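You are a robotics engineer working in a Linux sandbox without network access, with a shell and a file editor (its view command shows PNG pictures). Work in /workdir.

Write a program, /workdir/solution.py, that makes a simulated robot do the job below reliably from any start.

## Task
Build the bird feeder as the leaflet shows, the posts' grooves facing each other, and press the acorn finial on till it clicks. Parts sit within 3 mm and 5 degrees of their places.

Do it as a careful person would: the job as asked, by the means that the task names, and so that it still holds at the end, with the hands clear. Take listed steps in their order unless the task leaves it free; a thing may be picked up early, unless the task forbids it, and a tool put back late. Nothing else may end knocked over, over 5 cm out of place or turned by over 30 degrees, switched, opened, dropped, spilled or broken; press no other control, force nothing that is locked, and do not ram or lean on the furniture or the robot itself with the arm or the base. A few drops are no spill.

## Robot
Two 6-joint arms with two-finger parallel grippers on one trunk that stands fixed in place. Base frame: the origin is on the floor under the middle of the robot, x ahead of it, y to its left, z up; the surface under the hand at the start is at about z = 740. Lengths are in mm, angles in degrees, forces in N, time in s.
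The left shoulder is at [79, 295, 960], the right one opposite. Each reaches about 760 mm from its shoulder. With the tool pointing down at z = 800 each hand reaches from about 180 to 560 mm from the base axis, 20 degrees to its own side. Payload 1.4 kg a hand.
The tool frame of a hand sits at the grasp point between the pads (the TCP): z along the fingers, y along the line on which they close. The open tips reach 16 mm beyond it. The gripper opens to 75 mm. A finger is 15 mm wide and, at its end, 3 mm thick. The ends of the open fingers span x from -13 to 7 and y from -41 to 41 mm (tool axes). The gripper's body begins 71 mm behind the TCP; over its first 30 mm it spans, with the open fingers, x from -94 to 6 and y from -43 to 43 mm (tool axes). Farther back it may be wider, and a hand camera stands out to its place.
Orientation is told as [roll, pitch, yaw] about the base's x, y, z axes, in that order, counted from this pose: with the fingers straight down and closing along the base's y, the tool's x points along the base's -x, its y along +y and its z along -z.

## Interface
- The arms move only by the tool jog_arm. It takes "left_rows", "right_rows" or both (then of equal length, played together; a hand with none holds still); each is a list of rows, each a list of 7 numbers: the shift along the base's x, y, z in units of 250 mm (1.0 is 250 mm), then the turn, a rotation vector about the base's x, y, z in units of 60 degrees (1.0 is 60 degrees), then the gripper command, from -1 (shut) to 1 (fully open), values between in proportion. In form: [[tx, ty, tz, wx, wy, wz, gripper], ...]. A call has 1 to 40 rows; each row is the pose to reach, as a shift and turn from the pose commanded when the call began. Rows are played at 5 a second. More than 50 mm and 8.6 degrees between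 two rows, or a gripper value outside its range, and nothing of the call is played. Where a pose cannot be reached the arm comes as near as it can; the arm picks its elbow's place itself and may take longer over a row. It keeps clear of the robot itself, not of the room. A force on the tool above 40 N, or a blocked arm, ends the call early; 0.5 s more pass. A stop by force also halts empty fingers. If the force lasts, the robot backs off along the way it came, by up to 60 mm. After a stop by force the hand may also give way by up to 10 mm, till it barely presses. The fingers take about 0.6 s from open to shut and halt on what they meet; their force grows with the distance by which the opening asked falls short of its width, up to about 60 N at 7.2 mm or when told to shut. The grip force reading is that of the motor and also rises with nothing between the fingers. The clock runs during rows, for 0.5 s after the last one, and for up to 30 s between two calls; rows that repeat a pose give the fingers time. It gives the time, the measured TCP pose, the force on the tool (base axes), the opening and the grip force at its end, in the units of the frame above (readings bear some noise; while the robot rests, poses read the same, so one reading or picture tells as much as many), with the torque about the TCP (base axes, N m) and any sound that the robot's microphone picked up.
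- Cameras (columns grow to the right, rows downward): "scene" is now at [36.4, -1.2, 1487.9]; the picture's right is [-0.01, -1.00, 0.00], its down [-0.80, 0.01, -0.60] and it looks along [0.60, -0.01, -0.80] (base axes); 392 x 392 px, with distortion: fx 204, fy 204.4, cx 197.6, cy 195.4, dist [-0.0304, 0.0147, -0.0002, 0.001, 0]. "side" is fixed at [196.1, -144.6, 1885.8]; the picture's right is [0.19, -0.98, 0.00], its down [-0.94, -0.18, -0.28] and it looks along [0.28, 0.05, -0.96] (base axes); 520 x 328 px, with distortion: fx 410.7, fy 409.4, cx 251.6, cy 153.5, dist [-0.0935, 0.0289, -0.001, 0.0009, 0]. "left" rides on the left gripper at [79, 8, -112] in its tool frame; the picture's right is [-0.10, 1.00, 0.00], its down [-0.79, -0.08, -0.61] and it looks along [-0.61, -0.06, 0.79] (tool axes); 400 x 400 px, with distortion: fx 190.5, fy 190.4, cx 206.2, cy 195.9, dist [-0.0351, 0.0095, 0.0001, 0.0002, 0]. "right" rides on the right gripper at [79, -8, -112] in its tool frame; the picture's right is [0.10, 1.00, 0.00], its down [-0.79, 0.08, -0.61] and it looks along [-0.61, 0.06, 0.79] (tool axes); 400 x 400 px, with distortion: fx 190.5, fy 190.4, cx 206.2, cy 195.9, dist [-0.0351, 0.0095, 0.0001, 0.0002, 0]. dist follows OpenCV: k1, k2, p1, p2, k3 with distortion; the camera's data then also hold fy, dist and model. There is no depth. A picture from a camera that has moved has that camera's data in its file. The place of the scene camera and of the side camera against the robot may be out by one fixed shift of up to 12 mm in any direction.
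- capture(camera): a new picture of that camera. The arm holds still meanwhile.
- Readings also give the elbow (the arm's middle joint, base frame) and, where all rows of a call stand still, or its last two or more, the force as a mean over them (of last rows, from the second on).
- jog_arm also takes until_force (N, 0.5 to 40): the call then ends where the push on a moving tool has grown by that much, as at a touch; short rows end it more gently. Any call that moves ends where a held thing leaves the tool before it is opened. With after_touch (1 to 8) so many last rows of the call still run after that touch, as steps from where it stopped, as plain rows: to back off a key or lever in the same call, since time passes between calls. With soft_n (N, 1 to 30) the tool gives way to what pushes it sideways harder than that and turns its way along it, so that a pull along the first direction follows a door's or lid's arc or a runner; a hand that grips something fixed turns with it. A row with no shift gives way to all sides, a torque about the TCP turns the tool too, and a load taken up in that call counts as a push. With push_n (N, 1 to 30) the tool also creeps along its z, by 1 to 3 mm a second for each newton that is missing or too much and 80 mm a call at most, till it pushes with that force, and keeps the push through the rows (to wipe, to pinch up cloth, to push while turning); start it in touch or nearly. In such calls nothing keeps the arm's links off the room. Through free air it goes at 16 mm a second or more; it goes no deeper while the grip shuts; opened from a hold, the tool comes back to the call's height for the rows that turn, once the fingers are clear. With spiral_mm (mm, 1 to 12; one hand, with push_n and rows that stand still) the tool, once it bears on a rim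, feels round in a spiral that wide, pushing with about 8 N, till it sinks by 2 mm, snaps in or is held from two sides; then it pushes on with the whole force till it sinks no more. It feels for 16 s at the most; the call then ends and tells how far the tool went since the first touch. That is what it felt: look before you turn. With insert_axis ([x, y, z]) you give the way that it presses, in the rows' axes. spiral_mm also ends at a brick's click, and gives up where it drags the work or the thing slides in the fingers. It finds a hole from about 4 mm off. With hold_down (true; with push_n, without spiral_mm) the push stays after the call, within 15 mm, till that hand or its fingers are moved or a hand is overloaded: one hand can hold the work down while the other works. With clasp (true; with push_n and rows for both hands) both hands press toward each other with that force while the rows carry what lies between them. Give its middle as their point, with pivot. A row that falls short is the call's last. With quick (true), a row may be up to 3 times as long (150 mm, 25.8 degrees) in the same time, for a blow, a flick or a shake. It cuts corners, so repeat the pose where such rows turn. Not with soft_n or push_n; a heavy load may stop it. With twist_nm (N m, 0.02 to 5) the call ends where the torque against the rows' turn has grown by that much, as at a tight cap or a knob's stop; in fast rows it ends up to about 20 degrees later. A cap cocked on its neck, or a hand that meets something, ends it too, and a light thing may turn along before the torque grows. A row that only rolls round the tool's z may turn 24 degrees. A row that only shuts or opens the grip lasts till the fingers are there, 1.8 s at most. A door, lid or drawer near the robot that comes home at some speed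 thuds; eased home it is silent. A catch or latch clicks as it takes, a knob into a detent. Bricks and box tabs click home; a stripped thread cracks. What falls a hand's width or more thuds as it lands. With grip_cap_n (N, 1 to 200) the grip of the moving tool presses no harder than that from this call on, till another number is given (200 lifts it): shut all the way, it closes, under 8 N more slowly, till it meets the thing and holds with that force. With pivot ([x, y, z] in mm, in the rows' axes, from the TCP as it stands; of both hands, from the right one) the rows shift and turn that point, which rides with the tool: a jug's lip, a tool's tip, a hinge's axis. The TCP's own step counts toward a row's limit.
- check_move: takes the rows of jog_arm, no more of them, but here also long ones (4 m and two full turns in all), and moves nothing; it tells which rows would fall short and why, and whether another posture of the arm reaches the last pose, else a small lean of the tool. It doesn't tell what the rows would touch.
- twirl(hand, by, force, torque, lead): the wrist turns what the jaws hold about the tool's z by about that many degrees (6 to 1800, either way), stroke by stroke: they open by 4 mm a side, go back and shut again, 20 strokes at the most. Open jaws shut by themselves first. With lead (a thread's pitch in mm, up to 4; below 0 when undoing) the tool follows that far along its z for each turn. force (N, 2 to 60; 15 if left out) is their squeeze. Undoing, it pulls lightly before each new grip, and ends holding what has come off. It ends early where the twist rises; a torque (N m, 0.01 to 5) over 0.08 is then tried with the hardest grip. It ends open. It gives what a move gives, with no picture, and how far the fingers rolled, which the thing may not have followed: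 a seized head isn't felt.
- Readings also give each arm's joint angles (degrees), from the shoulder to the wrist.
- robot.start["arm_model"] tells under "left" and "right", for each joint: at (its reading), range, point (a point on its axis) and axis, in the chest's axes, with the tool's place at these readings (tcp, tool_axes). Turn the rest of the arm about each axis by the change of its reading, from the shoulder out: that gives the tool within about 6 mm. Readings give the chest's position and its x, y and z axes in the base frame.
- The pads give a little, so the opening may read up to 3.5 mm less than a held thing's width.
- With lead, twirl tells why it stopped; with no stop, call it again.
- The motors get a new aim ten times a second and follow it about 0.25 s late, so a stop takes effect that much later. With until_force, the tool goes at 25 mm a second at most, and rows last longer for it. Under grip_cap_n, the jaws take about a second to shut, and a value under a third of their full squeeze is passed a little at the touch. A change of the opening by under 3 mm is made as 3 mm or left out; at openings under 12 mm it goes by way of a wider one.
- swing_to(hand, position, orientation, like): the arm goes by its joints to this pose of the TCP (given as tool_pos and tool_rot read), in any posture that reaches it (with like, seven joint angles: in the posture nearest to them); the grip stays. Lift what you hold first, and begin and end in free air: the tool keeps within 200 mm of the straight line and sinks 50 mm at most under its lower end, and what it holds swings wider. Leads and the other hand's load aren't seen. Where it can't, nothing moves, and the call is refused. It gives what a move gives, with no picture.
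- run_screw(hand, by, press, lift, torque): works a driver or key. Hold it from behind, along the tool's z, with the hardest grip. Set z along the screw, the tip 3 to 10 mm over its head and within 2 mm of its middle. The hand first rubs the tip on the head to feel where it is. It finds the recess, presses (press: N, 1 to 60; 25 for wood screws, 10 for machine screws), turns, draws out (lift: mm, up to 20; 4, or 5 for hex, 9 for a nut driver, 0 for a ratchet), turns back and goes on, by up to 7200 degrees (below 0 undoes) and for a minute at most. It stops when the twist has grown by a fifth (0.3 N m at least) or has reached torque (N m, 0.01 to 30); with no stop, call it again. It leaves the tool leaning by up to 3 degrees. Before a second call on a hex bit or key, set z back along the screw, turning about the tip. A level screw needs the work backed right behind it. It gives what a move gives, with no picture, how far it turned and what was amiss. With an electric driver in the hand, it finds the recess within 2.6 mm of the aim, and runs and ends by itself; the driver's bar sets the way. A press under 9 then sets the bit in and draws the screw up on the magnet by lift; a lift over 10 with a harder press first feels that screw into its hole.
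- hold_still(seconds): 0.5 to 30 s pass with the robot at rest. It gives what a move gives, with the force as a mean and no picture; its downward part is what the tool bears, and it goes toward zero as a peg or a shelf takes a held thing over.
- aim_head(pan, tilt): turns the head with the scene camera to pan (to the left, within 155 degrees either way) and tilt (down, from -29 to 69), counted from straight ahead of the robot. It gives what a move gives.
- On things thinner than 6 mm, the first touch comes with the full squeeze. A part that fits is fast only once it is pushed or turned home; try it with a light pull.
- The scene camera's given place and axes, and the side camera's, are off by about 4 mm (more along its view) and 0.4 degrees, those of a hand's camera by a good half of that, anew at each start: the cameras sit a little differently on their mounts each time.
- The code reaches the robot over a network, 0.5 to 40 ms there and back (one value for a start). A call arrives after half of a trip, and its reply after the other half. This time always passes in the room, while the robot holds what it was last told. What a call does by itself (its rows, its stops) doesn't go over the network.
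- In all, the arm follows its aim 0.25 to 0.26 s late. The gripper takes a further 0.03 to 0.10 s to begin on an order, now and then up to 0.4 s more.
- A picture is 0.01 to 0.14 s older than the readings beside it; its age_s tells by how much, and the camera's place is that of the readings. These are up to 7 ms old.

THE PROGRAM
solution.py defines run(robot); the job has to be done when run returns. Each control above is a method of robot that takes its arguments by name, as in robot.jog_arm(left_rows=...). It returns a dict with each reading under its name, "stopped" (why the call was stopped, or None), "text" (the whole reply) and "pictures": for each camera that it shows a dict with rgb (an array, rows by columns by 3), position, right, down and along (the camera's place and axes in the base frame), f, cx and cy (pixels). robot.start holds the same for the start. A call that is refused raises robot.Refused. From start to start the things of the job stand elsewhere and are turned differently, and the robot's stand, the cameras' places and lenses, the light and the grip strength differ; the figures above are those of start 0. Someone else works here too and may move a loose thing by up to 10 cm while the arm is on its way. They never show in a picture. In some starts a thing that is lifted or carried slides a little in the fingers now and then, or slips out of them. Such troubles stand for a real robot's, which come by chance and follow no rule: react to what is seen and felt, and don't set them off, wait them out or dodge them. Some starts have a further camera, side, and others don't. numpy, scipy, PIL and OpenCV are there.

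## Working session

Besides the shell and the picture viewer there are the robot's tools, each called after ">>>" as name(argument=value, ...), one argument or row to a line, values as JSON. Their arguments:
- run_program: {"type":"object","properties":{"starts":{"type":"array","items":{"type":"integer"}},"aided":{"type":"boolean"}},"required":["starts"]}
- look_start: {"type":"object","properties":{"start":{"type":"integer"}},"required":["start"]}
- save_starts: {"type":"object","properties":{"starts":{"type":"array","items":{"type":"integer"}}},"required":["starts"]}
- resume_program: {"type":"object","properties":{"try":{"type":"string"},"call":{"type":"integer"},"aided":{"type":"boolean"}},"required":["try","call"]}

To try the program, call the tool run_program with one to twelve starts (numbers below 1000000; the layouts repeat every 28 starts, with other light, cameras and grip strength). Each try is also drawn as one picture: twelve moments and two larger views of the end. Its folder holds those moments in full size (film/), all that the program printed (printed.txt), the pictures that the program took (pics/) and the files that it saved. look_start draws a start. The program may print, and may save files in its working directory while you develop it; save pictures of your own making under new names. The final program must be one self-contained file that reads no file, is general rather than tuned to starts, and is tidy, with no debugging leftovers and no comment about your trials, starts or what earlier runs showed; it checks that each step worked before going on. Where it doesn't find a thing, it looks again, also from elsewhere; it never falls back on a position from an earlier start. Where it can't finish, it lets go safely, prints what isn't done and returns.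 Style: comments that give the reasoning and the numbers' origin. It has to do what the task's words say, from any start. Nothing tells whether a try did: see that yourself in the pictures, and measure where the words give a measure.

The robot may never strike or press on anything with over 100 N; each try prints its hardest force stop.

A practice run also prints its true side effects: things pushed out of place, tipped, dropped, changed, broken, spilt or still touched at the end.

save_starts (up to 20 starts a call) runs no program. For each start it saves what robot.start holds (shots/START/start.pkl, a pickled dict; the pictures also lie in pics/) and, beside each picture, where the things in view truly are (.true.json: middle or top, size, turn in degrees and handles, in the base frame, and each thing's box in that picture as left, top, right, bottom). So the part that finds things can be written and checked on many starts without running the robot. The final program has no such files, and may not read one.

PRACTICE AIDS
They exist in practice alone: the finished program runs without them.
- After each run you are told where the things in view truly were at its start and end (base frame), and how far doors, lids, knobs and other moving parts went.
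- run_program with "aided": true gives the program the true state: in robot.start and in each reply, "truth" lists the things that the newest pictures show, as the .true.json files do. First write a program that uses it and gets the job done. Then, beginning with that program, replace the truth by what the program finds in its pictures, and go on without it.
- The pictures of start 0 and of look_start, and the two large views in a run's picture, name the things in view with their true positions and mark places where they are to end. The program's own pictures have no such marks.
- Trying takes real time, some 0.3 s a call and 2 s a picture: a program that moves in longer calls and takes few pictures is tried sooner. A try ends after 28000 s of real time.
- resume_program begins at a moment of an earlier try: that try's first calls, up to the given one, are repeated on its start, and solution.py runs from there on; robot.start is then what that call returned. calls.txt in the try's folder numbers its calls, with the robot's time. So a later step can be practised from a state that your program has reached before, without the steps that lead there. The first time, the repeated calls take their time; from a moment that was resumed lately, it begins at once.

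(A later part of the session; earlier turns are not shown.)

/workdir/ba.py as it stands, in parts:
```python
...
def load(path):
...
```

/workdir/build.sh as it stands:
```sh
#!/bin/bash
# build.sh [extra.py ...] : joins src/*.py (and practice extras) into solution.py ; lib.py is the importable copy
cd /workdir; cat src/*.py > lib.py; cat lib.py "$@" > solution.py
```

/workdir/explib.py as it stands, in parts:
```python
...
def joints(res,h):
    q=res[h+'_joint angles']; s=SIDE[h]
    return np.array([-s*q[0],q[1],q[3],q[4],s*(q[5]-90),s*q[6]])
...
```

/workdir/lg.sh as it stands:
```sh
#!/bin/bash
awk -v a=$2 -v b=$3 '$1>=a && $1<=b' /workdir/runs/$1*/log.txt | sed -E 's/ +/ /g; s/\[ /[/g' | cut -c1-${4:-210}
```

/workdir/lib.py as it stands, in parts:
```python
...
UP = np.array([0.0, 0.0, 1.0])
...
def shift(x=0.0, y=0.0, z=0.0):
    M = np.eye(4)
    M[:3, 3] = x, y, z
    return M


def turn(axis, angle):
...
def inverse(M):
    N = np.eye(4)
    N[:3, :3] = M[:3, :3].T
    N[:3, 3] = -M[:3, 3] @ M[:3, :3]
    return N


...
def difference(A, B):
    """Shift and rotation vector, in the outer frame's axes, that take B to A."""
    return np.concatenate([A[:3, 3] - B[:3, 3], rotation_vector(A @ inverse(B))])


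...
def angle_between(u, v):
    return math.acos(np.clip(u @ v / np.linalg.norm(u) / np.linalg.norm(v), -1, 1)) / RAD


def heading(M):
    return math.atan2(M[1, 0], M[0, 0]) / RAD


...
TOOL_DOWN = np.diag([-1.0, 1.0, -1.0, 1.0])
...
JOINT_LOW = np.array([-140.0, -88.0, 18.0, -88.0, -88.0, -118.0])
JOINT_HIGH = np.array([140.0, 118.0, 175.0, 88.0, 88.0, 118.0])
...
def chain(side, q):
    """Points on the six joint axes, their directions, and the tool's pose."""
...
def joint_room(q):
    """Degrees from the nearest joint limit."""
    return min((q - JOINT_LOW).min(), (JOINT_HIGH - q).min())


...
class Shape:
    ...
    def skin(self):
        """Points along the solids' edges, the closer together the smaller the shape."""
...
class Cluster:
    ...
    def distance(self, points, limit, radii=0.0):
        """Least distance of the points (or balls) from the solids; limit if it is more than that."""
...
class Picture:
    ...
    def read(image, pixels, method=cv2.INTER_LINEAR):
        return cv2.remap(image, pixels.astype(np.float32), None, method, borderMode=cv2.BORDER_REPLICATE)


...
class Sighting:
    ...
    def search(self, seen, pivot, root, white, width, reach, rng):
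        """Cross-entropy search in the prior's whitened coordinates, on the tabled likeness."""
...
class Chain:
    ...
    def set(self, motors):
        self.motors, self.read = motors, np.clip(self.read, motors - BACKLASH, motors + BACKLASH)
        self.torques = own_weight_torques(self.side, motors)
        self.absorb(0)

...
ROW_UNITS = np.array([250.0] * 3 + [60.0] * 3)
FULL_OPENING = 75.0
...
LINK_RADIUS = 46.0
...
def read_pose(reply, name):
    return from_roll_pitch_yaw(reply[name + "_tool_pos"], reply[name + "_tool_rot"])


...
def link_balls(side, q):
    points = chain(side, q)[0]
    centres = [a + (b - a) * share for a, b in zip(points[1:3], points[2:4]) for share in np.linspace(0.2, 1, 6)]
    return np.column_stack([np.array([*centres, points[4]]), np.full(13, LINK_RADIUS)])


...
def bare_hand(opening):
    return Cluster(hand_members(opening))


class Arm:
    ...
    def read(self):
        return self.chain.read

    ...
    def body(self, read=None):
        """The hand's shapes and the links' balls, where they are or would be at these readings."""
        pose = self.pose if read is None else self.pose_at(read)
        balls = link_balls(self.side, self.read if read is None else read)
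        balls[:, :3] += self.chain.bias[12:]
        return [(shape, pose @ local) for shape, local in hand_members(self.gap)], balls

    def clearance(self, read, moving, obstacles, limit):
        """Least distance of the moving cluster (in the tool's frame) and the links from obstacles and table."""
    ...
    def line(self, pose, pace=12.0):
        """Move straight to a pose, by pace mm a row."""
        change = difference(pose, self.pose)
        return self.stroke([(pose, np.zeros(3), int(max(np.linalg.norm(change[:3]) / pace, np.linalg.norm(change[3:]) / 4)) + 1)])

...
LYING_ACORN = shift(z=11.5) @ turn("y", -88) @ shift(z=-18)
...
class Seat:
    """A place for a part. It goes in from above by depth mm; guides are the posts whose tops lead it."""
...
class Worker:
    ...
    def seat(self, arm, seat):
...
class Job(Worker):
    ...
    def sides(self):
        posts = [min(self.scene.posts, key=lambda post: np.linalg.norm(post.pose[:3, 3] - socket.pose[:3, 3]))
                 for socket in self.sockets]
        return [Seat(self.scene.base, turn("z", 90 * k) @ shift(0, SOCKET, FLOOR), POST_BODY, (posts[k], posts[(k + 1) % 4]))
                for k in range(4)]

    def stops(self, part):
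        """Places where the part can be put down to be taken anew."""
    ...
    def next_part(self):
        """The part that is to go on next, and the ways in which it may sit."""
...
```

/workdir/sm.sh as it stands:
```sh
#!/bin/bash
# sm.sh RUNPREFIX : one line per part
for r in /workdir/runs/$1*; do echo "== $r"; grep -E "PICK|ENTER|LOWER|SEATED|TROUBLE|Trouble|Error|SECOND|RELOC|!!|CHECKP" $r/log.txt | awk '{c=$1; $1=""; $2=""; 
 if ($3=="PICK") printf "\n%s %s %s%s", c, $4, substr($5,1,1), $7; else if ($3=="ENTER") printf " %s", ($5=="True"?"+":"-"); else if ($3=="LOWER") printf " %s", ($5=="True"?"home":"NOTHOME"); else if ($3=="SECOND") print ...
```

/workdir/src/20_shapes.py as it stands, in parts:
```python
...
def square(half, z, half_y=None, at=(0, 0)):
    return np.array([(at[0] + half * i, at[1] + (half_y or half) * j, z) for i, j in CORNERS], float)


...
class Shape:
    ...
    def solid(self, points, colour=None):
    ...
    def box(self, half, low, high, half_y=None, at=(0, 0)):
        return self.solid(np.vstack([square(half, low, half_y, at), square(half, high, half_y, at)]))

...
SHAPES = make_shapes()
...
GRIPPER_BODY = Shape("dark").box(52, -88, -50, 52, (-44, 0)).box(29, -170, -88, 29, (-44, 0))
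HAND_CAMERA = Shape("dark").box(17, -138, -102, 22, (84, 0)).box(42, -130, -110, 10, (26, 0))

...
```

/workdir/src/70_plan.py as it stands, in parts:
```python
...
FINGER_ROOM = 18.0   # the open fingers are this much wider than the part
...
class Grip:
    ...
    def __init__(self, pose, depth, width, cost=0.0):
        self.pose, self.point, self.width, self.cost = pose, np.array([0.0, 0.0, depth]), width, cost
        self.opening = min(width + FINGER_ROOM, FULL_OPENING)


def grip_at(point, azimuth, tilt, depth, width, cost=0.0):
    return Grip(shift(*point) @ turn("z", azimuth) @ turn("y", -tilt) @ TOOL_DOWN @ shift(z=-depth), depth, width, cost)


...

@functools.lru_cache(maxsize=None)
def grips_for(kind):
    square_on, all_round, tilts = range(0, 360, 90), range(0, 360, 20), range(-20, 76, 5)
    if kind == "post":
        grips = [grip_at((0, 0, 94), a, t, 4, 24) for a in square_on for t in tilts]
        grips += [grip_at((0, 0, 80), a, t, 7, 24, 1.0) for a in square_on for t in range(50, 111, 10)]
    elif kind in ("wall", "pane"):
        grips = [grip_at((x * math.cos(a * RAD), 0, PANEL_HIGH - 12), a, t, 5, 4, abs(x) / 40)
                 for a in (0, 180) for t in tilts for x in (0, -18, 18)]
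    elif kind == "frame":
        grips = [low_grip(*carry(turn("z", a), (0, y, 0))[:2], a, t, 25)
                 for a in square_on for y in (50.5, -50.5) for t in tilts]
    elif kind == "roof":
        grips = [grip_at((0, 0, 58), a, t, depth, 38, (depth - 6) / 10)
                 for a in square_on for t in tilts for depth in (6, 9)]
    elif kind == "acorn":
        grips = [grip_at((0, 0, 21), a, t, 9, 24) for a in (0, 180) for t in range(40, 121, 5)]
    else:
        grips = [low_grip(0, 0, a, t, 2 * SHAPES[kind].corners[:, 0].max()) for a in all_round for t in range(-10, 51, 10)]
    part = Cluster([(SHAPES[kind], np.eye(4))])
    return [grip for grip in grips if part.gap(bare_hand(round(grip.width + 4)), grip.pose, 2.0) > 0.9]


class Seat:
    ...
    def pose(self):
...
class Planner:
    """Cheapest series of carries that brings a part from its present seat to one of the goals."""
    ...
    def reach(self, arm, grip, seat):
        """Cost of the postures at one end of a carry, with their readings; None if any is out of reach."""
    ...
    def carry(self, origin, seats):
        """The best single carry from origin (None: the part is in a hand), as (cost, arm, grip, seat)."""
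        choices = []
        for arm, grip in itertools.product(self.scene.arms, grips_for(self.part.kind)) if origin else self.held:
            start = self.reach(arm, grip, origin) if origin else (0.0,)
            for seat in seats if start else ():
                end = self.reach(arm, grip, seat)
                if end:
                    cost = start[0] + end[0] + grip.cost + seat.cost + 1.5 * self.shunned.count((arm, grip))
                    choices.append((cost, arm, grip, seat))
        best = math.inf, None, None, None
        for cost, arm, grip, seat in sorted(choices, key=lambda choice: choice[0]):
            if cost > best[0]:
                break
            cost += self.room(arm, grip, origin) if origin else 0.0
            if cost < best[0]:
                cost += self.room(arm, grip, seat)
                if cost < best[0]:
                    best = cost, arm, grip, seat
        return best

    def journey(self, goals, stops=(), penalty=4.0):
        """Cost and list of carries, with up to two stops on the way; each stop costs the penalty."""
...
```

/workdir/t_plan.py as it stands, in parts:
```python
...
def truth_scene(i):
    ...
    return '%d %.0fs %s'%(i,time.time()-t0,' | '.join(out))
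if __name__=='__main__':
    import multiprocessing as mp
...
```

View /workdir/start0/pics/000_scene.png

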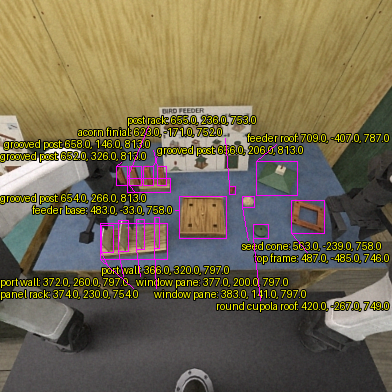

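```bash
cd /workdir && git init -q 2>/dev/null; cat > .gitignore <<'E'
runs
shots
v
pics
*.pkl
__pycache__
start0
E
git add -A >/dev/null 2>&1; git commit -qm "state at run 013" 2>&1 | tail -1
python3 - <<'E'
import re
p='src/20_shapes.py'; s=open(p).read()
s=s.replace('''HAND_CAMERA = Shape("dark").box(17, -138, -102, 22, (84, 0)).box(42, -130, -110, 10, (26, 0))''',
'''# A 22 mm cube, pitched like its view and 8 mm to one side, on a boom; with 2 mm to spare.
HAND_CAMERA = Shape("dark").box(45, -130, -110, 10, (29, 0)).solid(
    carry(shift(85, 0, -120) @ turn("y", -38), np.vstack([square(13, -13, 22), square(13, 13, 22)])))''')
open(p,'w').write(s)
p='src/70_plan.py'; s=open(p).read()
s=s.replace('''    elif kind == "acorn":
        grips = [grip_at((0, 0, 21), a, t, 9, 24) for a in (0, 180) for t in range(40, 121, 5)]
''','''    elif kind == "acorn":
        grips = [lying_acorn_grip(a, t) for a in range(0, 360, 15) for t in range(-35, 56, 5)]
''')
s=s.replace('''@functools.lru_cache(maxsize=None)
def grips_for(kind):''','''def lying_acorn_grip(azimuth, tilt):
    """Square across its head the acorn is held truly; askew or end to end, well enough to be laid elsewhere."""
    corners = carry(turn("z", -azimuth) @ LYING_ACORN, SHAPES["acorn"].corners)
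    near, far = corners[:, 1].min(), corners[:, 1].max()
    touched = [corners[np.abs(corners[:, 1] - side) < 0.9, 0].mean() for side in (near, far)]
    x, y, _ = carry(turn("z", azimuth), (np.mean(touched), (near + far) / 2, 0))
    grip = grip_at((x, y, 12), azimuth, tilt, 9.5, far - near, 0.5 * (azimuth % 180 > 0) + (azimuth % 90 > 0))
    grip.pose, grip.true = inverse(LYING_ACORN) @ grip.pose, azimuth % 180 == 0
    return grip


@functools.lru_cache(maxsize=None)
def grips_for(kind):''')
s=s.replace('''        self.opening = min(width + FINGER_ROOM, FULL_OPENING)
''','''        self.opening, self.true = min(width + FINGER_ROOM, FULL_OPENING), True
''')
s=s.replace('''                end = self.reach(arm, grip, seat)
                if end:''','''                end = (grip.true or not seat.depth) and self.reach(arm, grip, seat)
                if end:''')
open(p,'w').write(s)
E
./build.sh
cat > t_acorn.py <<'E'
from t_plan import *
def sh(legs): return ' + '.join('%s pick%s a%s place %d at %s'%(a.name[0],'' if g.true else '(rough %.0f)'%g.width,'%.0f'%angle_between((LYING_ACORN@g.pose)[:3,2],-UP),angle_between((s.pose@g.pose)[:3,2],-UP),s.pose[:2,3].round()) if a else '-' for c,a,g,s in legs)
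def built(i):
    job=truth_scene(i); sc=job.scene
    def put(p,s): p.put(s.parent,s.local,np.zeros(6)); p.seat=s; p.fitted=True
    put(sc.cone,job.next_part()[1][0])
    for p,s in zip(sc.posts,job.sockets): put(p,s)
    for p,s in zip([sc.panels[k] for k in (0,2,1,3)],job.sides()): put(p,s)
    for _ in range(3):
        p,g=job.next_part(); put(p,g[0])
    return job
def one(i):
    job=built(i); t0=time.time()
    part,goals=job.next_part(); c,legs=Planner(job.scene,part).journey(goals,job.stops(part))
    return '%d %.0fs %.1f %s'%(i,time.time()-t0,c,sh(legs))
if __name__=='__main__':
    import multiprocessing as mp
    for r in mp.Pool().imap(one,[int(a) for a in sys.argv[1:]] or range(28)): print(r,flush=True)
E
timeout 560 python3 t_acorn.py
```

```text
bash: line 188: git: command not found
0 5s 8.3 r pick(rough 36) a35 place 35 at [316.  -9.] + r pick a25 place 62 at [483. -33.]
1 0s 2.7 l pick a45 place 43 at [420. -60.]
2 0s 4.0 l pick a40 place 47 at [376. -16.]
3 0s 2.7 r pick a5 place 83 at [519. -35.]
4 8s inf -
5 0s 2.8 r pick a15 place 73 at [409.  -7.]
6 0s 3.2 r pick a35 place 53 at [345. -49.]
7 0s 2.5 l pick a15 place 73 at [455. -34.]
8 0s 4.8 r pick a5 place 92 at [513. -50.]
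9 7s 7.6 r pick(rough 36) a5 place 4 at [ 371. -336.] + r pick a25 place 63 at [402. -53.]
10 0s 3.9 r pick a10 place 78 at [318.  13.]
11 8s 6.9 r pick(rough 36) a0 place 0 at [ 349. -216.] + r pick a25 place 63 at [417.  92.]
12 0s 2.5 r pick a15 place 73 at [427. -13.]
13 0s 2.7 l pick a15 place 73 at [420.  55.]
14 5s 7.8 r pick(rough 36) a15 place 14 at [ 349. -296.] + r pick a25 place 62 at [492. -34.]
15 6s 7.1 r pick(rough 36) a20 place 19 at [ 371. -104.] + r pick a25 place 63 at [598.  14.]
16 0s 2.6 r pick a5 place 83 at [499.  26.]
17 7s 7.0 r pick(rough 36) a5 place 4 at [316.   9.] + l pick a25 place 62 at [485.  -4.]
18 0s 2.0 r pick a25 place 63 at [457. -24.]
19 0s 3.8 r pick a35 place 53 at [400. -40.]
20 9s 7.5 r pick a20 place 19 at [ 331. -104.] + r pick a30 place 57 at [477. -29.]
21 0s 2.0 r pick a25 place 63 at [485. -59.]
22 0s 1.9 r pick a25 place 62 at [559. -67.]
23 0s 2.6 r pick a45 place 42 at [376.   0.]
24 0s 2.0 r pick a30 place 57 at [ 446. -119.]
25 0s 3.2 l pick a15 place 72 at [496.  89.]
26 9s 7.8 r pick a15 place 14 at [ 380. -302.] + r pick a25 place 62 at [453. -42.]
27 8s inf -
```

```bash
cd /workdir && cat > t_x.py <<'E'
from t_acorn import *
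for i in map(int,sys.argv[1:]):
    job=built(i); sc=job.scene; P=Planner(sc,sc.acorn); o=Seat(None,sc.acorn.pose,0.0)
    G=grips_for('acorn'); print(i,len(G))
    for arm in sc.arms:
        out=[]
        for g in G:
            r=P.reach(arm,g,o)
            if r:
                hand=bare_hand(round(g.opening)); reads=r[1]
                gaps=[arm.clearance(reads[0],hand,P.obstacles,9.0)]+[arm.clearance(q,bare_hand(None),P.obstacles,20.0) for q in reads]+[arm.clearance(reads[2],hand,P.obstacles,8.0)]
                w=(sc.acorn.pose@g.pose)
                out.append((min(gaps[1:]),'az %4.0f t %2.0f w %2.0f gaps %s'%(heading(w@TOOL_DOWN),angle_between(w[:3,2],-UP),g.width,np.round(gaps,1))))
        print(arm.name,len(out)); [print('  ',x[1]) for x in sorted(out)[::-1][:6]]
E
python3 t_x.py 4 27
```

```text
4 456
left 27
   az  -76 t 45 w 38 gaps [-4.2 -4.2  3.4 -2.2 -4.9]
   az  -46 t 35 w 35 gaps [ -6.8  -6.8  -5.2 -10.2 -10.2]
   az  -31 t 35 w 32 gaps [-10.3 -10.3  -9.1  -9.8  -9.8]
   az  -76 t 50 w 38 gaps [-13.  -13.   -5.3  -3.9  -3.9]
   az  -61 t 40 w 38 gaps [-13.  -13.    3.7  -7.3  -7.3]
   az  -46 t 40 w 35 gaps [-13.  -18.  -18.3 -10.5 -10.5]
right 54
   az   89 t 45 w 36 gaps [ 2.5  7.8  4.2  4.6 -1.4]
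   az   89 t 50 w 36 gaps [ 2.5  4.4  4.   6.5 -1.8]
   az   74 t 35 w 38 gaps [ 2.7  3.2  4.2 -1.4 -2. ]
   az   89 t 55 w 36 gaps [ 2.5  3.   6.9  6.  -2.3]
   az   74 t 40 w 38 gaps [-0.6 -0.6  5.1 -2.3 -2.6]
   az  -91 t 35 w 36 gaps [-6.9  4.2 -3.3  8.7  8. ]
27 456
left 0
right 8
   az   42 t 55 w 35 gaps [-11.4 -11.4   9.7  15.2   8. ]
   az   27 t 50 w 38 gaps [-13.8 -13.8  -5.3  -0.4  -0.4]
   az   12 t 50 w 38 gaps [-15.3 -15.3  -5.3  -6.   -6. ]
   az   27 t 55 w 38 gaps [-25.5 -25.5 -15.1  -6.   -6. ]
   az   -3 t 50 w 36 gaps [-19.9 -19.9 -10.3 -30.6 -11.5]
   az   12 t 55 w 38 gaps [-31.6 -31.6 -15.1 -17.7 -17.7]
```

```bash
cd /workdir && cat ld.py; grep -h "robot's body" runs/01*/log.txt | cut -c1-420; python3 - <<'E'
import pickle,numpy as np,glob
from lib import *
np.set_printoptions(precision=0,suppress=True,linewidth=200)
for f in sorted(glob.glob('runs/013*/calls.pkl')):
    C=pickle.load(open(f,'rb')); M={m['call']:m for m in pickle.load(open(f.replace('calls','moves'),'rb'))}
    for i,(n,k,r) in enumerate(C):
        if "robot's body" in r['text']:
            side='left' if 'left_rows' in k else 'right'
            print(f,i+1,side,len(k[side+'_rows']),r[side+'_tool_pos'],r[side+'_joint angles'])
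            m=M.get(i+1)
            if m:
                for q in m['path'][::max(1,len(m['path'])//5)].tolist()+[m['path'][-1]]: print('    ',np.array(q),chain(m['side'],q)[2][:3,3],'cam',carry(chain(m['side'],q)[2],(85,0,-120)))
E
```

```text
import sys,pickle,lib
sys.modules['solmod']=lib
class Tap: pass
lib.Tap=Tap
from lib import *
np.set_printoptions(precision=2,suppress=True,linewidth=190)
   9   29.0    !! None ["left hand out of reach, approached as far as the arm can: row 10 (row 10: the arm would meet the robot's body; short by 11.0 mm and 4.0 degrees)"]
  10   29.7    !! None ["left hand out of reach, approached as far as the arm can: row 1 (row 1: the arm would meet the robot's body; short by 10.0 mm and 5.0 degrees)"]
  11   30.5    !! None ["left hand out of reach, approached as far as the arm can: row 1 (row 1: the arm would meet the robot's body; short by 10.0 mm and 5.0 degrees)"]
 234  476.3    !! None ["right hand out of reach, approached as far as the arm can: row 2 (row 2: the arm would meet the robot's body; short by 8.0 mm and 0.0 degrees)"]
 302  607.6    !! None ["left hand out of reach, approached as far as the arm can: row 5 (row 5: the arm would meet the robot's body; short by 24.0 mm and 2.0 degrees)"]
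runs/013_start7/calls.pkl 234 right 3 [277.5, -431.3, 765.2] [-29.6, 16.9, 0.0, 140.6, 10.3, 91.0, -5.3]
     [-30.  17. 140.  10.  -1.   5.] [ 280. -432.  766.] cam [ 182. -384.  865.]
     [-30.  19. 140.   8.  -1.   5.] [ 281. -434.  757.] cam [ 184. -385.  856.]
     [-30.  19. 140.   8.  -1.   5.] [ 281. -434.  757.] cam [ 184. -385.  856.]
runs/013_start7/calls.pkl 302 left 36 [188.2, 93.5, 821.5] [32.4, 21.8, 0.0, 129.4, 43.0, 65.3, 64.8]
     [-26.  37. 111.  42. -27.  68.] [285.  68. 795.] cam [274.  55. 941.]
     [-35.  15. 137.  45. -22.  64.] [148. 118. 829.] cam [138.  95. 974.]
     [-36.  12. 125.  40. -18.  46.] [230.  75. 858.] cam [162.  98. 987.]
     [-37.  11.  99.  31. -11.  16.] [381.   0. 984.] cam [ 269.   86. 1027.]
     [-38.  10.  86.  23.  -7.  -2.] [ 446.  -26. 1096.] cam [ 343.   77. 1080.]
     [-38.  11. 104.   5.  -7.  -2.] [ 445.  -25. 1017.] cam [ 341.   78. 1001.]
     [-38.  11. 104.   5.  -7.  -2.] [ 445.  -25. 1017.] cam [ 341.   78. 1001.]
```

```bash
cd /workdir && cp -r src /tmp/src_013 && cat > p_body.py <<'E'
def practice(robot):
    rng=np.random.default_rng(int(robot.start['left_tool_pos'][0]*10)); out=[]
    for name,side in (('left',1),('right',-1)):
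        aim=read_pose(robot.start,name)
        pool=[]
        while len(pool)<6000:
            q=rng.uniform(JOINT_LOW,JOINT_HIGH); q[0]=side*rng.uniform(-95,80); q[1]=rng.uniform(-50,60); q[2]=rng.uniform(60,175)
            P=chain(side,q)[2]; c=carry(P,(85,0,-120))
            if 745<P[2,3]<1150 and min(P[0,3],c[0])<260 and P[0,3]>120 and c[2]>750 and angle_between(P[:3,2],-UP)<95: pool.append((q,P))
        pos=np.array([P[:3,3] for q,P in pool]); rot=np.array([P[:3,:3] for q,P in pool]); used=np.zeros(len(pool),bool)
        for call in range(130):
            k=rng.choice(np.flatnonzero(~used)); rows=[]; qs=[]; last=aim; L=A=0
            while len(rows)<40:
                d=difference(pool[k][1],last); L+=np.linalg.norm(d[:3]); A+=np.linalg.norm(d[3:])
                if L>3800 or A>690: break
                used[k]=True; last=pool[k][1]; qs.append(pool[k][0]); rows.append([*(difference(last,aim)/ROW_UNITS).tolist(),1.0])
                ang=np.degrees(np.arccos(np.clip((np.einsum('nij,ij->n',rot,last[:3,:3])-1)/2,-1,1)))
                k=np.argmin(np.linalg.norm(pos-last[:3,3],axis=1)/5+ang+1e6*used)
            try: r=robot.check_move(**{name+'_rows':rows})
            except robot.Refused as e: print('refused',e); continue
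            out.append((side,qs,r['text']))
    pickle.dump(out,open('body.pkl','wb')); print(out[0][2][:900])
E
./build.sh dbg.py p_body.py
```

```text
(no output)
```

>>> run_program(
  starts=[0],
)

```text
start 0: the program ran to its end; ended at 7 s after 260 calls; force stops 0; side effects: none; picture: runs/014_start0/film.png
truly, at the start (base frame, mm): feeder base middle [483.0, -33.0, 758.0], turned -1.0 degrees; seed cone middle [563.0, -239.0, 758.0], turned -150.0 degrees; grooved post middle [652.0, 326.0, 813.0], turned -88.0 degrees; grooved post middle [654.0, 266.0, 813.0], turned -88.0 degrees; grooved post middle [656.0, 206.0, 813.0], turned -88.0 degrees; grooved post middle [658.0, 146.0, 813.0], turned -88.0 degrees; port wall middle [366.0, 320.0, 797.0], turned 5.0 degrees; window pane middle [377.0, 200.0, 797.0], turned 5.0 degrees; port wall middle [372.0, 260.0, 797.0], turned 5.0 degrees; window pane middle [383.0, 141.0, 797.0], turned 5.0 degrees; top frame middle [487.0, -485.0, 746.0], turned -113.0 degrees; feeder roof middle [709.0, -407.0, 787.0], turned 60.0 degrees; round cupola roof middle [420.0, -267.0, 749.0], turned -95.0 degrees; acorn finial middle [623.0, -171.0, 752.0], turned -22.0 degrees; panel rack middle [374.0, 230.0, 754.0], turned -85.0 degrees; post rack middle [655.0, 236.0, 753.0], turned -88.0 degrees
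truly, at the end (base frame, mm): feeder base middle [483.0, -33.0, 758.0], turned -1.0 degrees; seed cone middle [563.0, -239.0, 758.0], turned -150.0 degrees; grooved post middle [652.0, 326.0, 813.0], turned -88.0 degrees; grooved post middle [654.0, 266.0, 813.0], turned -88.0 degrees; grooved post middle [656.0, 206.0, 813.0], turned -88.0 degrees; grooved post middle [658.0, 146.0, 813.0], turned -88.0 degrees; port wall middle [366.0, 320.0, 797.0], turned 5.0 degrees; window pane middle [377.0, 200.0, 797.0], turned 5.0 degrees; port wall middle [372.0, 260.0, 797.0], turned 5.0 degrees; window pane middle [383.0, 141.0, 797.0], turned 5.0 degrees; top frame middle [487.0, -485.0, 746.0], turned -113.0 degrees; feeder roof middle [709.0, -407.0, 787.0], turned 60.0 degrees; round cupola roof middle [420.0, -267.0, 749.0], turned -95.0 degrees; acorn finial middle [623.0, -171.0, 752.0], turned -22.0 degrees; panel rack middle [374.0, 230.0, 754.0], turned -85.0 degrees; post rack middle [655.0, 236.0, 753.0], turned -88.0 degrees
refused row 33 goes too far
refused row 30 goes too far
refused row 35 goes too far
refused row 26 goes too far
refused row 26 goes too far
refused row 30 goes too far
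refused row 28 goes too far
refused row 19 goes too far
refused row 32 goes too far
refused row 17 goes too far
refused row 35 goes too far
refused row 27 goes too far
refused row 37 goes too far
refused row 37 goes too far
refused row 38 goes too far
refused row 22 goes too far
refused row 12 goes too far
left hand would fall short: row 1, 2, 3, 4, 5, 6, 7, 8, 10, 14, 16, 17, 18, 19, 22, 35, 36, 37, 38, 39, 40 (row 1: the arm would meet the robot's body; short by 71.0 mm and 21.0 degrees; no clear posture reaches the last pose from here; it does with the tool turned by [-8.0, 24.0, -16.0] degrees about the base axes)
calls 243 pics 0 sim 0 real 417 cpu 6
```

```bash
cd /workdir && cat > an12.py <<'E'
from ld import *
import re
D=pickle.load(open('runs/014_start0/body.pkl','rb'))
Q=[];Y=[];S=[]
for side,qs,t in D:
    m=re.search(r'short: row ([\d, ]+)',t); bad=set(int(x) for x in m.group(1).replace(' ','').split(',') if x) if m else set()
    for k,q in enumerate(qs):
        Q.append(q);S.append(side);Y.append(k+1 in bad)
Q=np.array(Q);Y=np.array(Y);S=np.array(S)
pickle.dump((Q,Y,S),open('body_xy.pkl','wb'))
print(len(Y),Y.mean(), set(re.sub(r'[-\d.]+','#',re.search(r'\(row \d+: ([^;]*)',t).group(1)) for _,_,t in D if 'short' in t and '(row' in t))
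# free-space map: all hand skin points of the OK poses; dark where never seen
hand=bare_hand(75)
img=np.zeros((3,2,500,500),np.uint8)
pts=[];lk=[]
for q,y,s in zip(Q,Y,S):
    if not y:
        p=carry(chain(s,q)[2],hand.skin[::2]); p[:,1]*=s; pts.append(p)
pts=np.concatenate(pts)
tiles=[]
for z0,z1 in ((740,790),(790,840),(840,890),(890,940),(940,990),(990,1040),(1040,1100),(1100,1200)):
    p=pts[(pts[:,2]>z0)&(pts[:,2]<=z1)]
    H=np.histogram2d(p[:,0],p[:,1],bins=(np.arange(-60,341,4),np.arange(-100,621,4)))[0]
    t=cv2.resize((np.minimum(np.log1p(H)/3,1)*200+55*(H>0)).astype(np.uint8)[::-1],None,fx=2.5,fy=2.5,interpolation=0); t=cv2.cvtColor(t,cv2.COLOR_GRAY2BGR)
    for x in (0,100,200): cv2.line(t,(0,int((340-x)/4*2.5)),(450,int((340-x)/4*2.5)),(0,0,200),1)
    for y in range(0,600,100): cv2.line(t,(int((y+100)/4*2.5),0),(int((y+100)/4*2.5),250),(0,0,200),1)
    cv2.putText(t,'%d-%d'%(z0,z1),(5,15),0,0.5,(0,255,0)); tiles.append(t)
cv2.imwrite('v/a.png',np.vstack([np.hstack(tiles[i:i+2]) for i in range(0,8,2)]))
E
python3 an12.py
```

```text
9282 0.4664942900237018 {'joint #, # at its end (# is at the shoulder)', "the arm can't take that pose from this posture", "the arm would meet the robot's body", 'the arm would meet the other arm', 'joint # at its end (# is at the shoulder)'}
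```

View /workdir/v/a.png

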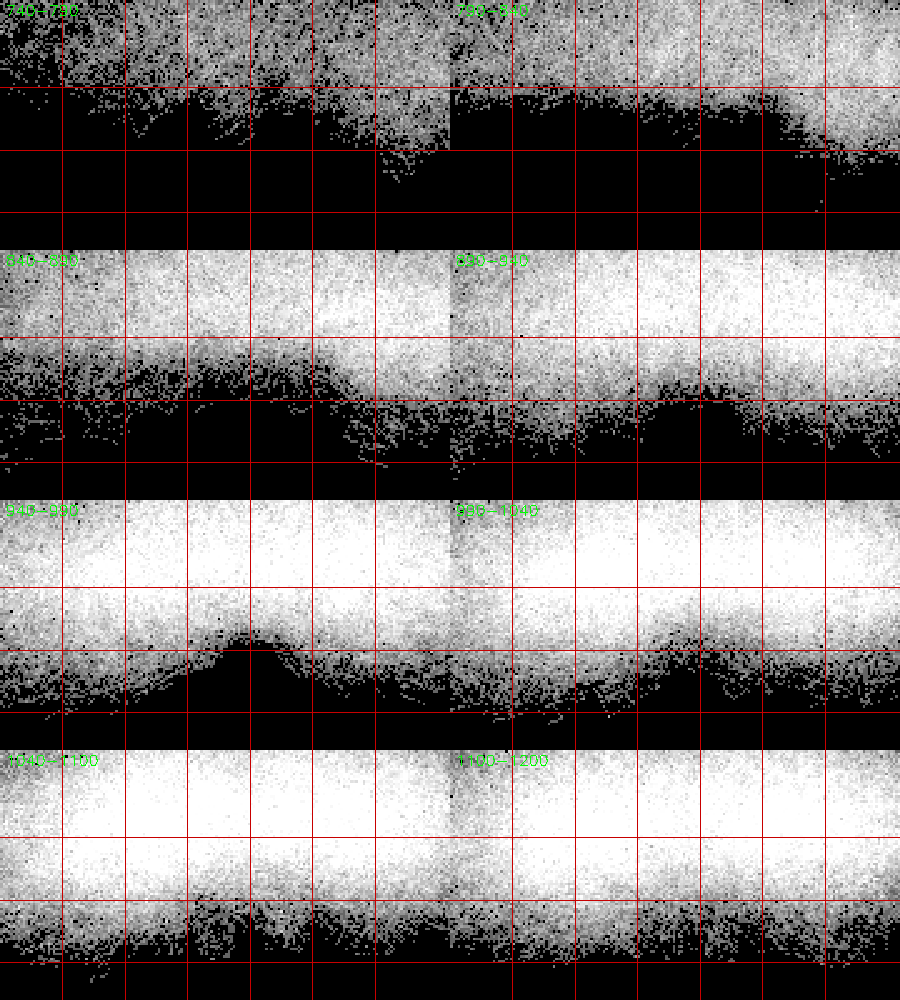

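```bash
cd /workdir && cat > an13.py <<'E'
from ld import *
Q,Y,S=pickle.load(open('body_xy.pkl','rb'))
keep=np.r_[False,~Y[:-1]] & np.array([joint_room(q)>3 for q in Q])
hand=bare_hand(75); P=[];y=[];qq=[]
for q,b,s in zip(Q[keep],Y[keep],S[keep]):
    M=chain(s,q)[2]; p=carry(M,hand.skin); p[:,1]*=s
    if p[:,1].min()<-20: continue
    P.append(p); y.append(b); qq.append(np.r_[q,s])
P=np.array(P); y=np.array(y); qq=np.array(qq); print(P.shape,y.mean())
def boxd(X,Yh,Z): return np.maximum(np.maximum(P[...,0]-X,np.abs(P[...,1])-Yh),P[...,2]-Z).min(1)
def cyl(R,Z): return np.maximum(np.hypot(P[...,0]-60,P[...,1]-300)-R,P[...,2]-Z).min(1)
def rep(pred): return 'missed %d  needless %d'%((~pred&y).sum(),(pred&~y).sum())
c=cyl(60,1000)<0
for X in (170,180,190,200):
    print(X,[ (Yh,Z,rep((boxd(X,Yh,Z)<0)|c)) for Yh,Z in ((430,870),(430,880),(430,890),(430,900),(410,890),(450,890))])
pred=(boxd(195,445,895)<0)|c
B=[]
for k in np.flatnonzero(~pred&y):
    s=qq[k,6]; balls=link_balls(s,qq[k,:6]); M=chain(s,qq[k,:6])[2]
    sh=np.vstack([[(65,300*s,z) for z in (860,910,960)],balls[:3,:3]])
    B.append(hand.distance(carry(inverse(M),sh),200,LINK_RADIUS))
    if len(B)<25: print(qq[k].round(), M[:3,3].round(), 'own %.0f box %.0f'%(B[-1],boxd(195,445,895)[k]))
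print(np.sort(B).round())
E
python3 an13.py
```

```text
(3664, 520, 3) 0.09197598253275109
170 [(430, 870, 'missed 49  needless 127'), (430, 880, 'missed 47  needless 163'), (430, 890, 'missed 45  needless 199'), (430, 900, 'missed 43  needless 238'), (410, 890, 'missed 55  needless 175'), (450, 890, 'missed 44  needless 230')]
180 [(430, 870, 'missed 46  needless 159'), (430, 880, 'missed 45  needless 203'), (430, 890, 'missed 42  needless 246'), (430, 900, 'missed 41  needless 297'), (410, 890, 'missed 50  needless 223'), (450, 890, 'missed 41  needless 283')]
190 [(430, 870, 'missed 44  needless 201'), (430, 880, 'missed 41  needless 252'), (430, 890, 'missed 40  needless 300'), (430, 900, 'missed 39  needless 350'), (410, 890, 'missed 47  needless 274'), (450, 890, 'missed 39  needless 336')]
200 [(430, 870, 'missed 43  needless 254'), (430, 880, 'missed 39  needless 314'), (430, 890, 'missed 39  needless 365'), (430, 900, 'missed 37  needless 425'), (410, 890, 'missed 45  needless 334'), (450, 890, 'missed 38  needless 410')]
[-11.  -7. 167. -50. -72.  48.   1.] [233.  96. 954.] own 39 box 11
[-14.  -8. 119.  71. -85. -23.   1.] [ 203.   97. 1085.] own 32 box 137
[-56. -30. 114.  54.  76.  48.   1.] [ 301.  218. 1144.] own 90 box 170
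[ 10.  11. 104.  81. -79. -20.   1.] [ 328.  183. 1067.] own 41 box 123
[ -37.  -32.  150.    4.  -73. -114.    1.] [ 189.   19. 1054.] own 64 box 95
[ 10.  -7. 149. -80.  83. -54.   1.] [ 276.  512. 1073.] own 85 box 68
[-31. -34. 167. -83. -84. -96.   1.] [ 142.   62. 1144.] own 66 box 123
[ 42. -12. 148. -46.  71.  68.   1.] [ 225.  637. 1068.] own 112 box 122
[ 67. -31. 152.  -4.  39.  81.   1.] [ 121.  630. 1000.] own 90 box 87
[  50.   14.  131.  -29.   75. -114.    1.] [ 156.  677. 1028.] own 99 box 97
[ 54. -11. 112.  32. -75. -44.   1.] [ 364.  456. 1110.] own 130 box 133
[-20. -16. 126.  80. -82. -74.   1.] [ 158.   96. 1052.] own 29 box 71
[ 62.  16.  70.  57.  49. 114.   1.] [ 200.  768. 1129.] own 108 box 220
[ 54.  22. 131. -31.  52. 100.   1.] [253. 740. 911.] own 161 box 114
[ 79. -22. 135.  82. -60.  -9.   1.] [ 214.  357. 1018.] own -18 box 65
[-49.  -0. 147. -54.  77. -65.  -1.] [ 371. -393. 1030.] own 67 box 77
[-45.  -9. 119.  31.  78. -14.  -1.] [ 360. -365. 1093.] own 87 box 151
[  5.  13. 128.  64.  83.  77.  -1.] [ 258. -121.  945.] own 38 box 1
[ 21. -23. 144.  80. -78.  26.  -1.] [ 202. -424. 1058.] own 19 box 53
[ 35. -22. 111.  70.  73.  56.  -1.] [ 136.  -64. 1116.] own 65 box 152
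[  49.   10.  127.   70.  -76. -114.   -1.] [ 320. -231.  937.] own 51 box 1
[  71.  -49.  162.  -24.  -67. -109.   -1.] [ 271. -112. 1106.] own 84 box 102
[ 46.   9. 116.  54. -79.  31.  -1.] [ 361. -231. 1046.] own 53 box 103
[-37.  -5. 141.  76.  59.  -1.  -1.] [ 219. -240.  978.] own -13 box 6
[-21. -18. -13.   4.   7.  12.  14.  19.  29.  32.  38.  39.  41.  44.  51.  53.  55.  64.  64.  65.  66.  66.  67.  84.  85.  87.  90.  90.  91.  95.  99. 108. 109. 112. 124. 130. 130.
 161. 168.]
```

```bash
cd /workdir && cat >> an13.py <<'E'
print('----')
m=np.abs(qq[:,4])<58; P,y,qq=P[m],y[m],qq[m]; print(len(y),y.sum())
def own(k):
    s=qq[k,6]; balls=link_balls(s,qq[k,:6]); M=chain(s,qq[k,:6])[2]
    return hand.distance(carry(inverse(M),np.vstack([[(65,300*s,z) for z in (860,910,960)],balls[:3,:3]])),200,LINK_RADIUS)
O=np.array([own(k) for k in range(len(y))])
res=[]
for X in range(150,195,5):
  for Yh in range(390,470,10):
    for Z in range(830,900,10):
        b=boxd(X,Yh,Z)<0
        for o in (-10,0,8):
            p=b|(O<o); res.append((4*(~p&y).sum()+(p&~y).sum(),X,Yh,Z,o,rep(p)))
for r in sorted(res)[:8]: print(r)
for s,q in ((-1,[-30,17,140,10,-1,5]),(-1,[-30,19,140,8,-1,5]),(1,[-35,15,137,45,-22,64])):
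    p=carry(chain(s,np.array(q,float))[2],hand.skin); p[:,1]*=s; _,X,Yh,Z,o,_=sorted(res)[0]
    print(np.maximum(np.maximum(p[...,0]-X,np.abs(p[...,1])-Yh),p[...,2]-Z).min())
E
python3 an13.py | sed -n '/----/,$p'
```

```text
----
2308 193
(np.int64(128), 160, 440, 860, 0, 'missed 19  needless 52')
(np.int64(128), 165, 440, 860, 0, 'missed 16  needless 64')
(np.int64(129), 160, 450, 860, 0, 'missed 18  needless 57')
(np.int64(130), 160, 440, 860, 8, 'missed 14  needless 74')
(np.int64(130), 165, 440, 860, 8, 'missed 11  needless 86')
(np.int64(131), 160, 450, 860, 8, 'missed 13  needless 79')
(np.int64(131), 165, 450, 860, 0, 'missed 15  needless 71')
(np.int64(132), 165, 430, 860, 0, 'missed 18  needless 60')
3.0607246723814114
-0.7349531710076462
-41.0167721795566
```

```bash
cd /workdir && ./sm.sh 013 | cut -c1-150
```

```text
== /workdir/runs/013_start12
 ck13
13 cone r20 - + home [ 0.1 -0.5 0. ] [-0. -0.1 0. ] ck33
33 post l30 + home [-0. -0. 0.] [-0.1 -0.3 -0.3]
54 post r15 + home [-0.3 -0. 0. ] [ 0.1 -0. -0.1] ck73
73 post l30 + home [-0.1 0. 0. ] [-0.1 -0.2 -0.2] ck92
92 post l30 + home [-0.1 0. 0. ] [-0.1 -0.1 -0.2]
109 post l15 + home [-0.2 0.8 -1.4] [0.3 1. 1. ] ck126
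126 post l30 + home [-0.1 0. 0. ] [-0.2 -0.2 0.1] ck143
143 wall l50 2nd - - - - 2nd
    168  TROUBLE the left arm cannot reach
    170  TROUBLE the base is not where it was
    170  RELOCATE base + NOTHOME [ 0. 0.2 -0. ] [ 0.3 -0. 0.3]
188 wall r30 - - - - 2nd - + home [ 0.3 0.4 -0. ] [0.4 0. 0.1] ck229
229 wall l25 + home [0.3 0.1 0. ] [-0.1 0. 0.1] ck247
247 pane l30 2nd - + NOTHOME [-0.2 0.3 0. ] [-0.1 -0. 0.3] ck272
272 pane l25 + home [-0.3 -0.1 -0. ] [-0.4 -0. 0.2] ck291
291 frame r15
    300  !! stopped in row 4 (right hand): the held thing left the tool; the commanded pose is now the measured one ['stopped in row 4 (right hand): t
    300  TROUBLE the frame is not where it was
    raise 
    solmod.Trouble: 
== /workdir/runs/013_start2
 ck13
13 cone r10 + home [0.6 0. 0.1] [-0. 0.2 -0. ] ck34
34 post l20 - + home [0. 0.2 0. ] [ 0.1 -0.1 -0.2] ck55
55 post l10 - - - - 2nd - + home [ 0.1 -0.1 -0. ] [-0. 0.4 0.1] ck82
82 post l10 + home [ 0. -0. 0.] [-0. -0.2 0.5] ck99
99 post l10 + home [0. 0. 0.] [-0.4 -0. 0.2] ck115
115 wall l40 - + home [-0.2 0.1 -0. ] [-0.3 0. -0.1] ck140
140 wall l5 + home [0.2 0.1 0. ] [ 0.5 -0. -0.1] ck157
157 pane l15 + home [ 0.1 -0.3 0. ] [-0.5 0. 0.1] ck175
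175 pane l10 - - + home [ 0.1 -0.2 0. ] [-0.5 0. 0.3] ck199
199 frame r0 + home [-0.5 -0.1 0.1] [-0.1 -0.2 0.1] ck218
218 roof r20 + home [ 1.3 -0.8 0.3] [-0.1 0.2 -0.1] ck234
234 cupola r20 + home [-0.1 -0.3 -0.2] [ 0.3 0.5 -0. ] ck250
    250  TROUBLE no hand can bring the acorn to its place
    250  TROUBLE no hand can bring the acorn to its place
    250  TROUBLE no hand can bring the acorn to its place
    raise  hand can bring the {part.kind} to its place")
    solmod.Trouble:  hand can bring the acorn to its place
== /workdir/runs/013_start5
 ck13
13 cone r20 + home [-0.4 -0.2 -0. ] [ 0. -0.2 -0. ] ck31
31 post l35 + home [-0.1 0. 0. ] [-0.3 -0.1 0.3]
52 post l20 - - - - 2nd + home [-0. -0. 0.] [ 0. -0.3 -0.2] ck80
80 post l30 + home [-0.7 -1.1 -0.1] [-0.8 0.2 0.7]
98 post r0 - + home [-0. -0. 0.] [ 0.1 0.1 -0.3] ck119
119 post l30 + home [-0.2 0.1 0. ] [-0.3 -0.2 -0.2] ck138
138 post l30 + home [0. 0.1 0. ] [-0.3 0.1 0.4] ck154
154 wall l50 - - - - 2nd + home [-0.1 0.4 0.5] [-0.7 0.4 -2. ] ck189
189 wall l20 + home [-0.5 0.2 -0. ] [0.4 0. 0.1] ck207
207 pane l25 + home [-0.4 -0.4 0. ] [-0.5 -0. 0.3] ck226
226 pane l20 + NOTHOME [-0. -0.1 0. ] [-0.4 0. 0. ] ck247
247 frame r15 + home [ 0. -0.5 0. ] [ 0. -0. -0.1] ck264
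264 roof r25 + home [-0.7 1. 0. ] [ 0. -0. 0.] ck280
280 cupola r40
    288  TROUBLE the cupola is not where it was
    288  RELOCATE cupola
291 cupola l40
    302  TROUBLE the base is not where it was
    302  RELOCATE base
    306  TROUBLE the base is not where it was
    306  RELOCATE base
== /workdir/runs/013_start7
 ck13
13 cone l20 + home [-0.1 -0. -0.1] [-0.1 -0. -0. ] ck32
32 post l20 + home [-0. -0.1 0. ] [-0.3 -0.1 -0. ]
49 post r20 + home [-0.3 0.1 -0. ] [-0.2 -0.2 -0.2] ck68
68 post l25 - - - - 2nd - - - - 2nd - - + home [ 0.1 -0. -0. ] [-0.1 -0.1 0.3] ck110
110 post l25 + home [-0.7 0.7 -0. ] [0.4 0.7 1.2] ck129
129 post l20 + home [0.1 0.1 0. ] [-0.3 0.1 -0.1] ck145
145 wall l50 + home [-0.2 0. 0. ] [-0. 0. 0.1] ck166
166 wall l25 2nd + home [-0.2 -0.1 -0. ] [-0.2 -0. -0.2] ck189
189 pane r35 - + home [-0.1 0.3 0. ] [0.1 0. 0. ] ck209
209 pane l25 + home [-0.1 -0. 0. ] [ 0.1 0. -0.4] ck228
228 frame r15
    234  !! None ["right hand out of reach, approached as far as the arm can: row 2 (row 2: the arm would meet the robot's body; short by 8.0 mm and 0
    234  TROUBLE the right hand met something
234 frame r15 + home [ 0.4 -0.1 0.1] [ 0. -0.2 0. ] ck253
253 roof r25 + home [-0.6 0.1 0.3] [-0.1 0.1 0.1] ck269
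269 cupola r30 + home [ 0. -0.1 -0.3] [0.2 0.3 0. ] ck287
287 acorn l60
    301  TROUBLE no free path for the left arm
    301  TROUBLE no free path for the left arm
    301  TROUBLE no free path for the left arm
    302  !! None ["left hand out of reach, approached as far as the arm can: row 5 (row 5: the arm would meet the robot's body; short by 24.0 mm and 2
```

```bash
cd /workdir && ./lg.sh 013_start7 77 108 170 | grep -E "stroke|line|SEAT" | cut -c1-150; ./lg.sh 013_start2 62 80 170 | grep -E "stroke|line|SEAT" | cut -c1-150
```

```text
 78 155.9 line l miss [-1.7 -0.3 0.9] 
 78 155.9 SEAT post [494.8 22.7 747.7]
 81 163.3 line l miss [-2. 0.6 -2.9] rel [-2.7 0.8 32.9] [0.1 0.4 0.1] F [-1.1 0.2 -0.8] gap 23.2 
 82 164.2 line l miss [0.8 -0.5 2.5] rel [0.9 -0.5 27.5] [0. -0. -0.2] F [1.5 -1.4 -0.1] gap 23.2 
 84 169.8 stroke False corner [5.2 7.5 -0.7] rel [5.2 7.5 15.1] [1.1 -0.7 -0.2] F [-1. -0.9 3.5] gap 23.2
 85 175.2 stroke False corner [-9.5 -3.5 0.3] rel [-9.6 -3.5 16.1] [-0.3 1.6 0.6] F [1.6 -0.8 1.9] gap 23.2
 86 180.6 stroke False corner [-6.1 -1. -0.2] rel [-6.2 -1. 15.6] [-0. 1.4 0.3] F [-1.5 1.1 0.2] gap 23.2
 87 185.9 stroke False corner [5.5 7.2 -0.9] rel [5.5 7.2 15. ] [0.8 -0.4 -0.1] F [-0.1 -0.9 3.6] gap 23.2
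 88 187.2 line l miss [-1.4 0.9 -6. ] rel [-2.4 1.4 46. ] [0.3 0.5 -0.1] F [-1.4 0.8 -0.8] gap 23.2 
 92 194.6 line l miss [-0.2 0.9 1.2] rel [-0.3 1. 28.8] [0.1 0. 0. ] F [1. -0.6 1.1] gap 23.2 
 94 200.2 stroke False corner [0.1 -3.3 -0.3] rel [0. -3.4 15.7] [-0.2 0.2 0.4] F [-1.5 1.8 1.4] gap 23.2
 95 205.6 stroke False corner [-0.1 -1.7 -0.5] rel [-0.2 -1.7 15.5] [-0.3 0.1 0.4] F [-1.8 2.3 1.5] gap 23.2
 96 210.9 stroke False corner [6.1 6.2 -0.6] rel [6.1 6.2 15.2] [1. -0.5 0.1] F [-3.1 0.6 3.1] gap 23.2
 97 216.3 stroke False corner [-3.8 0.4 -0.8] rel [-3.8 0.4 15.4] [0.3 0.9 0.2] F [-0.7 1.1 2.1] gap 23.2
 98 217.6 line l miss [0. 0.3 -2.8] rel [-0.5 1. 42.8] [0.4 0.3 -0. ] F [-2.5 0.8 -1.6] gap 23.2 
 102 220.9 line l miss [-0.2 0.4 -2.4] rel [-0.6 0.7 32.4] [0.2 0.2 0. ] F [1.7 -0.4 -0.7] gap 23.2 
 104 226.5 stroke False corner [-2. -2.1 -0.2] rel [-2.1 -2.1 15.8] [-0. 0.2 0.5] F [-2.4 2.1 0.5] gap 23.2
 105 231.8 stroke False corner [-2.9 -1.3 -0.1] rel [-2.9 -1.4 15.9] [0.1 0.2 0.2] F [-2.2 1.6 0.9] gap 23.2
 106 237.2 stroke True corner [0.1 1.1 -8.3] rel [0.1 1.1 7.6] [-0. -0.1 0.1] F [0.9 -0.6 0.2] gap 23.2
 107 238.9 stroke True corner [0.7 0.2 -15.7] rel [0.7 0.2 0.3] [-0. -0.2 0.1] F [1.2 -1.1 1. ] gap 23.2
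 62 134.1 line l miss [-0.8 0.4 -0.2] 
 62 134.1 SEAT post [352.8 -83.5 748. ]
 65 142.8 line l miss [0.5 0.3 0.9] rel [-0.7 -0.2 29.1] [-0.1 0.1 -0. ] F [0.8 -0.8 -1.5] gap 23.2 
 67 148.6 stroke False corner [6.9 4.9 -1.1] rel [6.9 4.9 14.8] [0.3 -1. 0.1] F [-0.3 2. 3.1] gap 23.2
 68 153.9 stroke False corner [5.4 4.3 -0.9] rel [5.4 4.3 15. ] [0.2 -0.6 0.1] F [1.3 -0.8 5.4] gap 23.2
 69 159.3 stroke False corner [7.1 5.2 -1. ] rel [7.1 5.2 14.8] [0.3 -0.7 -0. ] F [0.6 -0.4 4.5] gap 23.2
 70 164.6 stroke False corner [6.8 5.3 -0.8] rel [6.8 5.3 15.1] [0.6 -1. 0.1] F [0.8 -0.7 6. ] gap 23.2
 71 166.0 line l miss [0.1 1.1 -2.6] rel [-0. -1.6 42.6] [-0.4 -0.3 -0. ] F [-1.6 1. -1.4] gap 23.2 
 75 174.9 line l miss [0.4 0.6 -1.9] rel [-0.1 -0.9 31.9] [-0.4 -0.3 -0. ] F [-0.2 -0.1 -0.5] gap 23.2 
 77 180.6 stroke False corner [7.5 5.2 -0.4] rel [7.5 5.1 15.5] [0.3 -0.6 0.1] F [0.2 1.7 4.9] gap 23.2
 78 185.9 stroke True corner [-0.3 -0.1 -6.9] rel [-0.3 -0.1 9.1] [0.1 -0.1 -0.2] F [-0.7 0.1 0.3] gap 23.2
 79 187.7 stroke True corner [-0.1 0. -16.1] rel [-0.1 0. -0.1] [-0. -0.1 -0.2] F [0.7 0.1 3.1] gap 23.2
```

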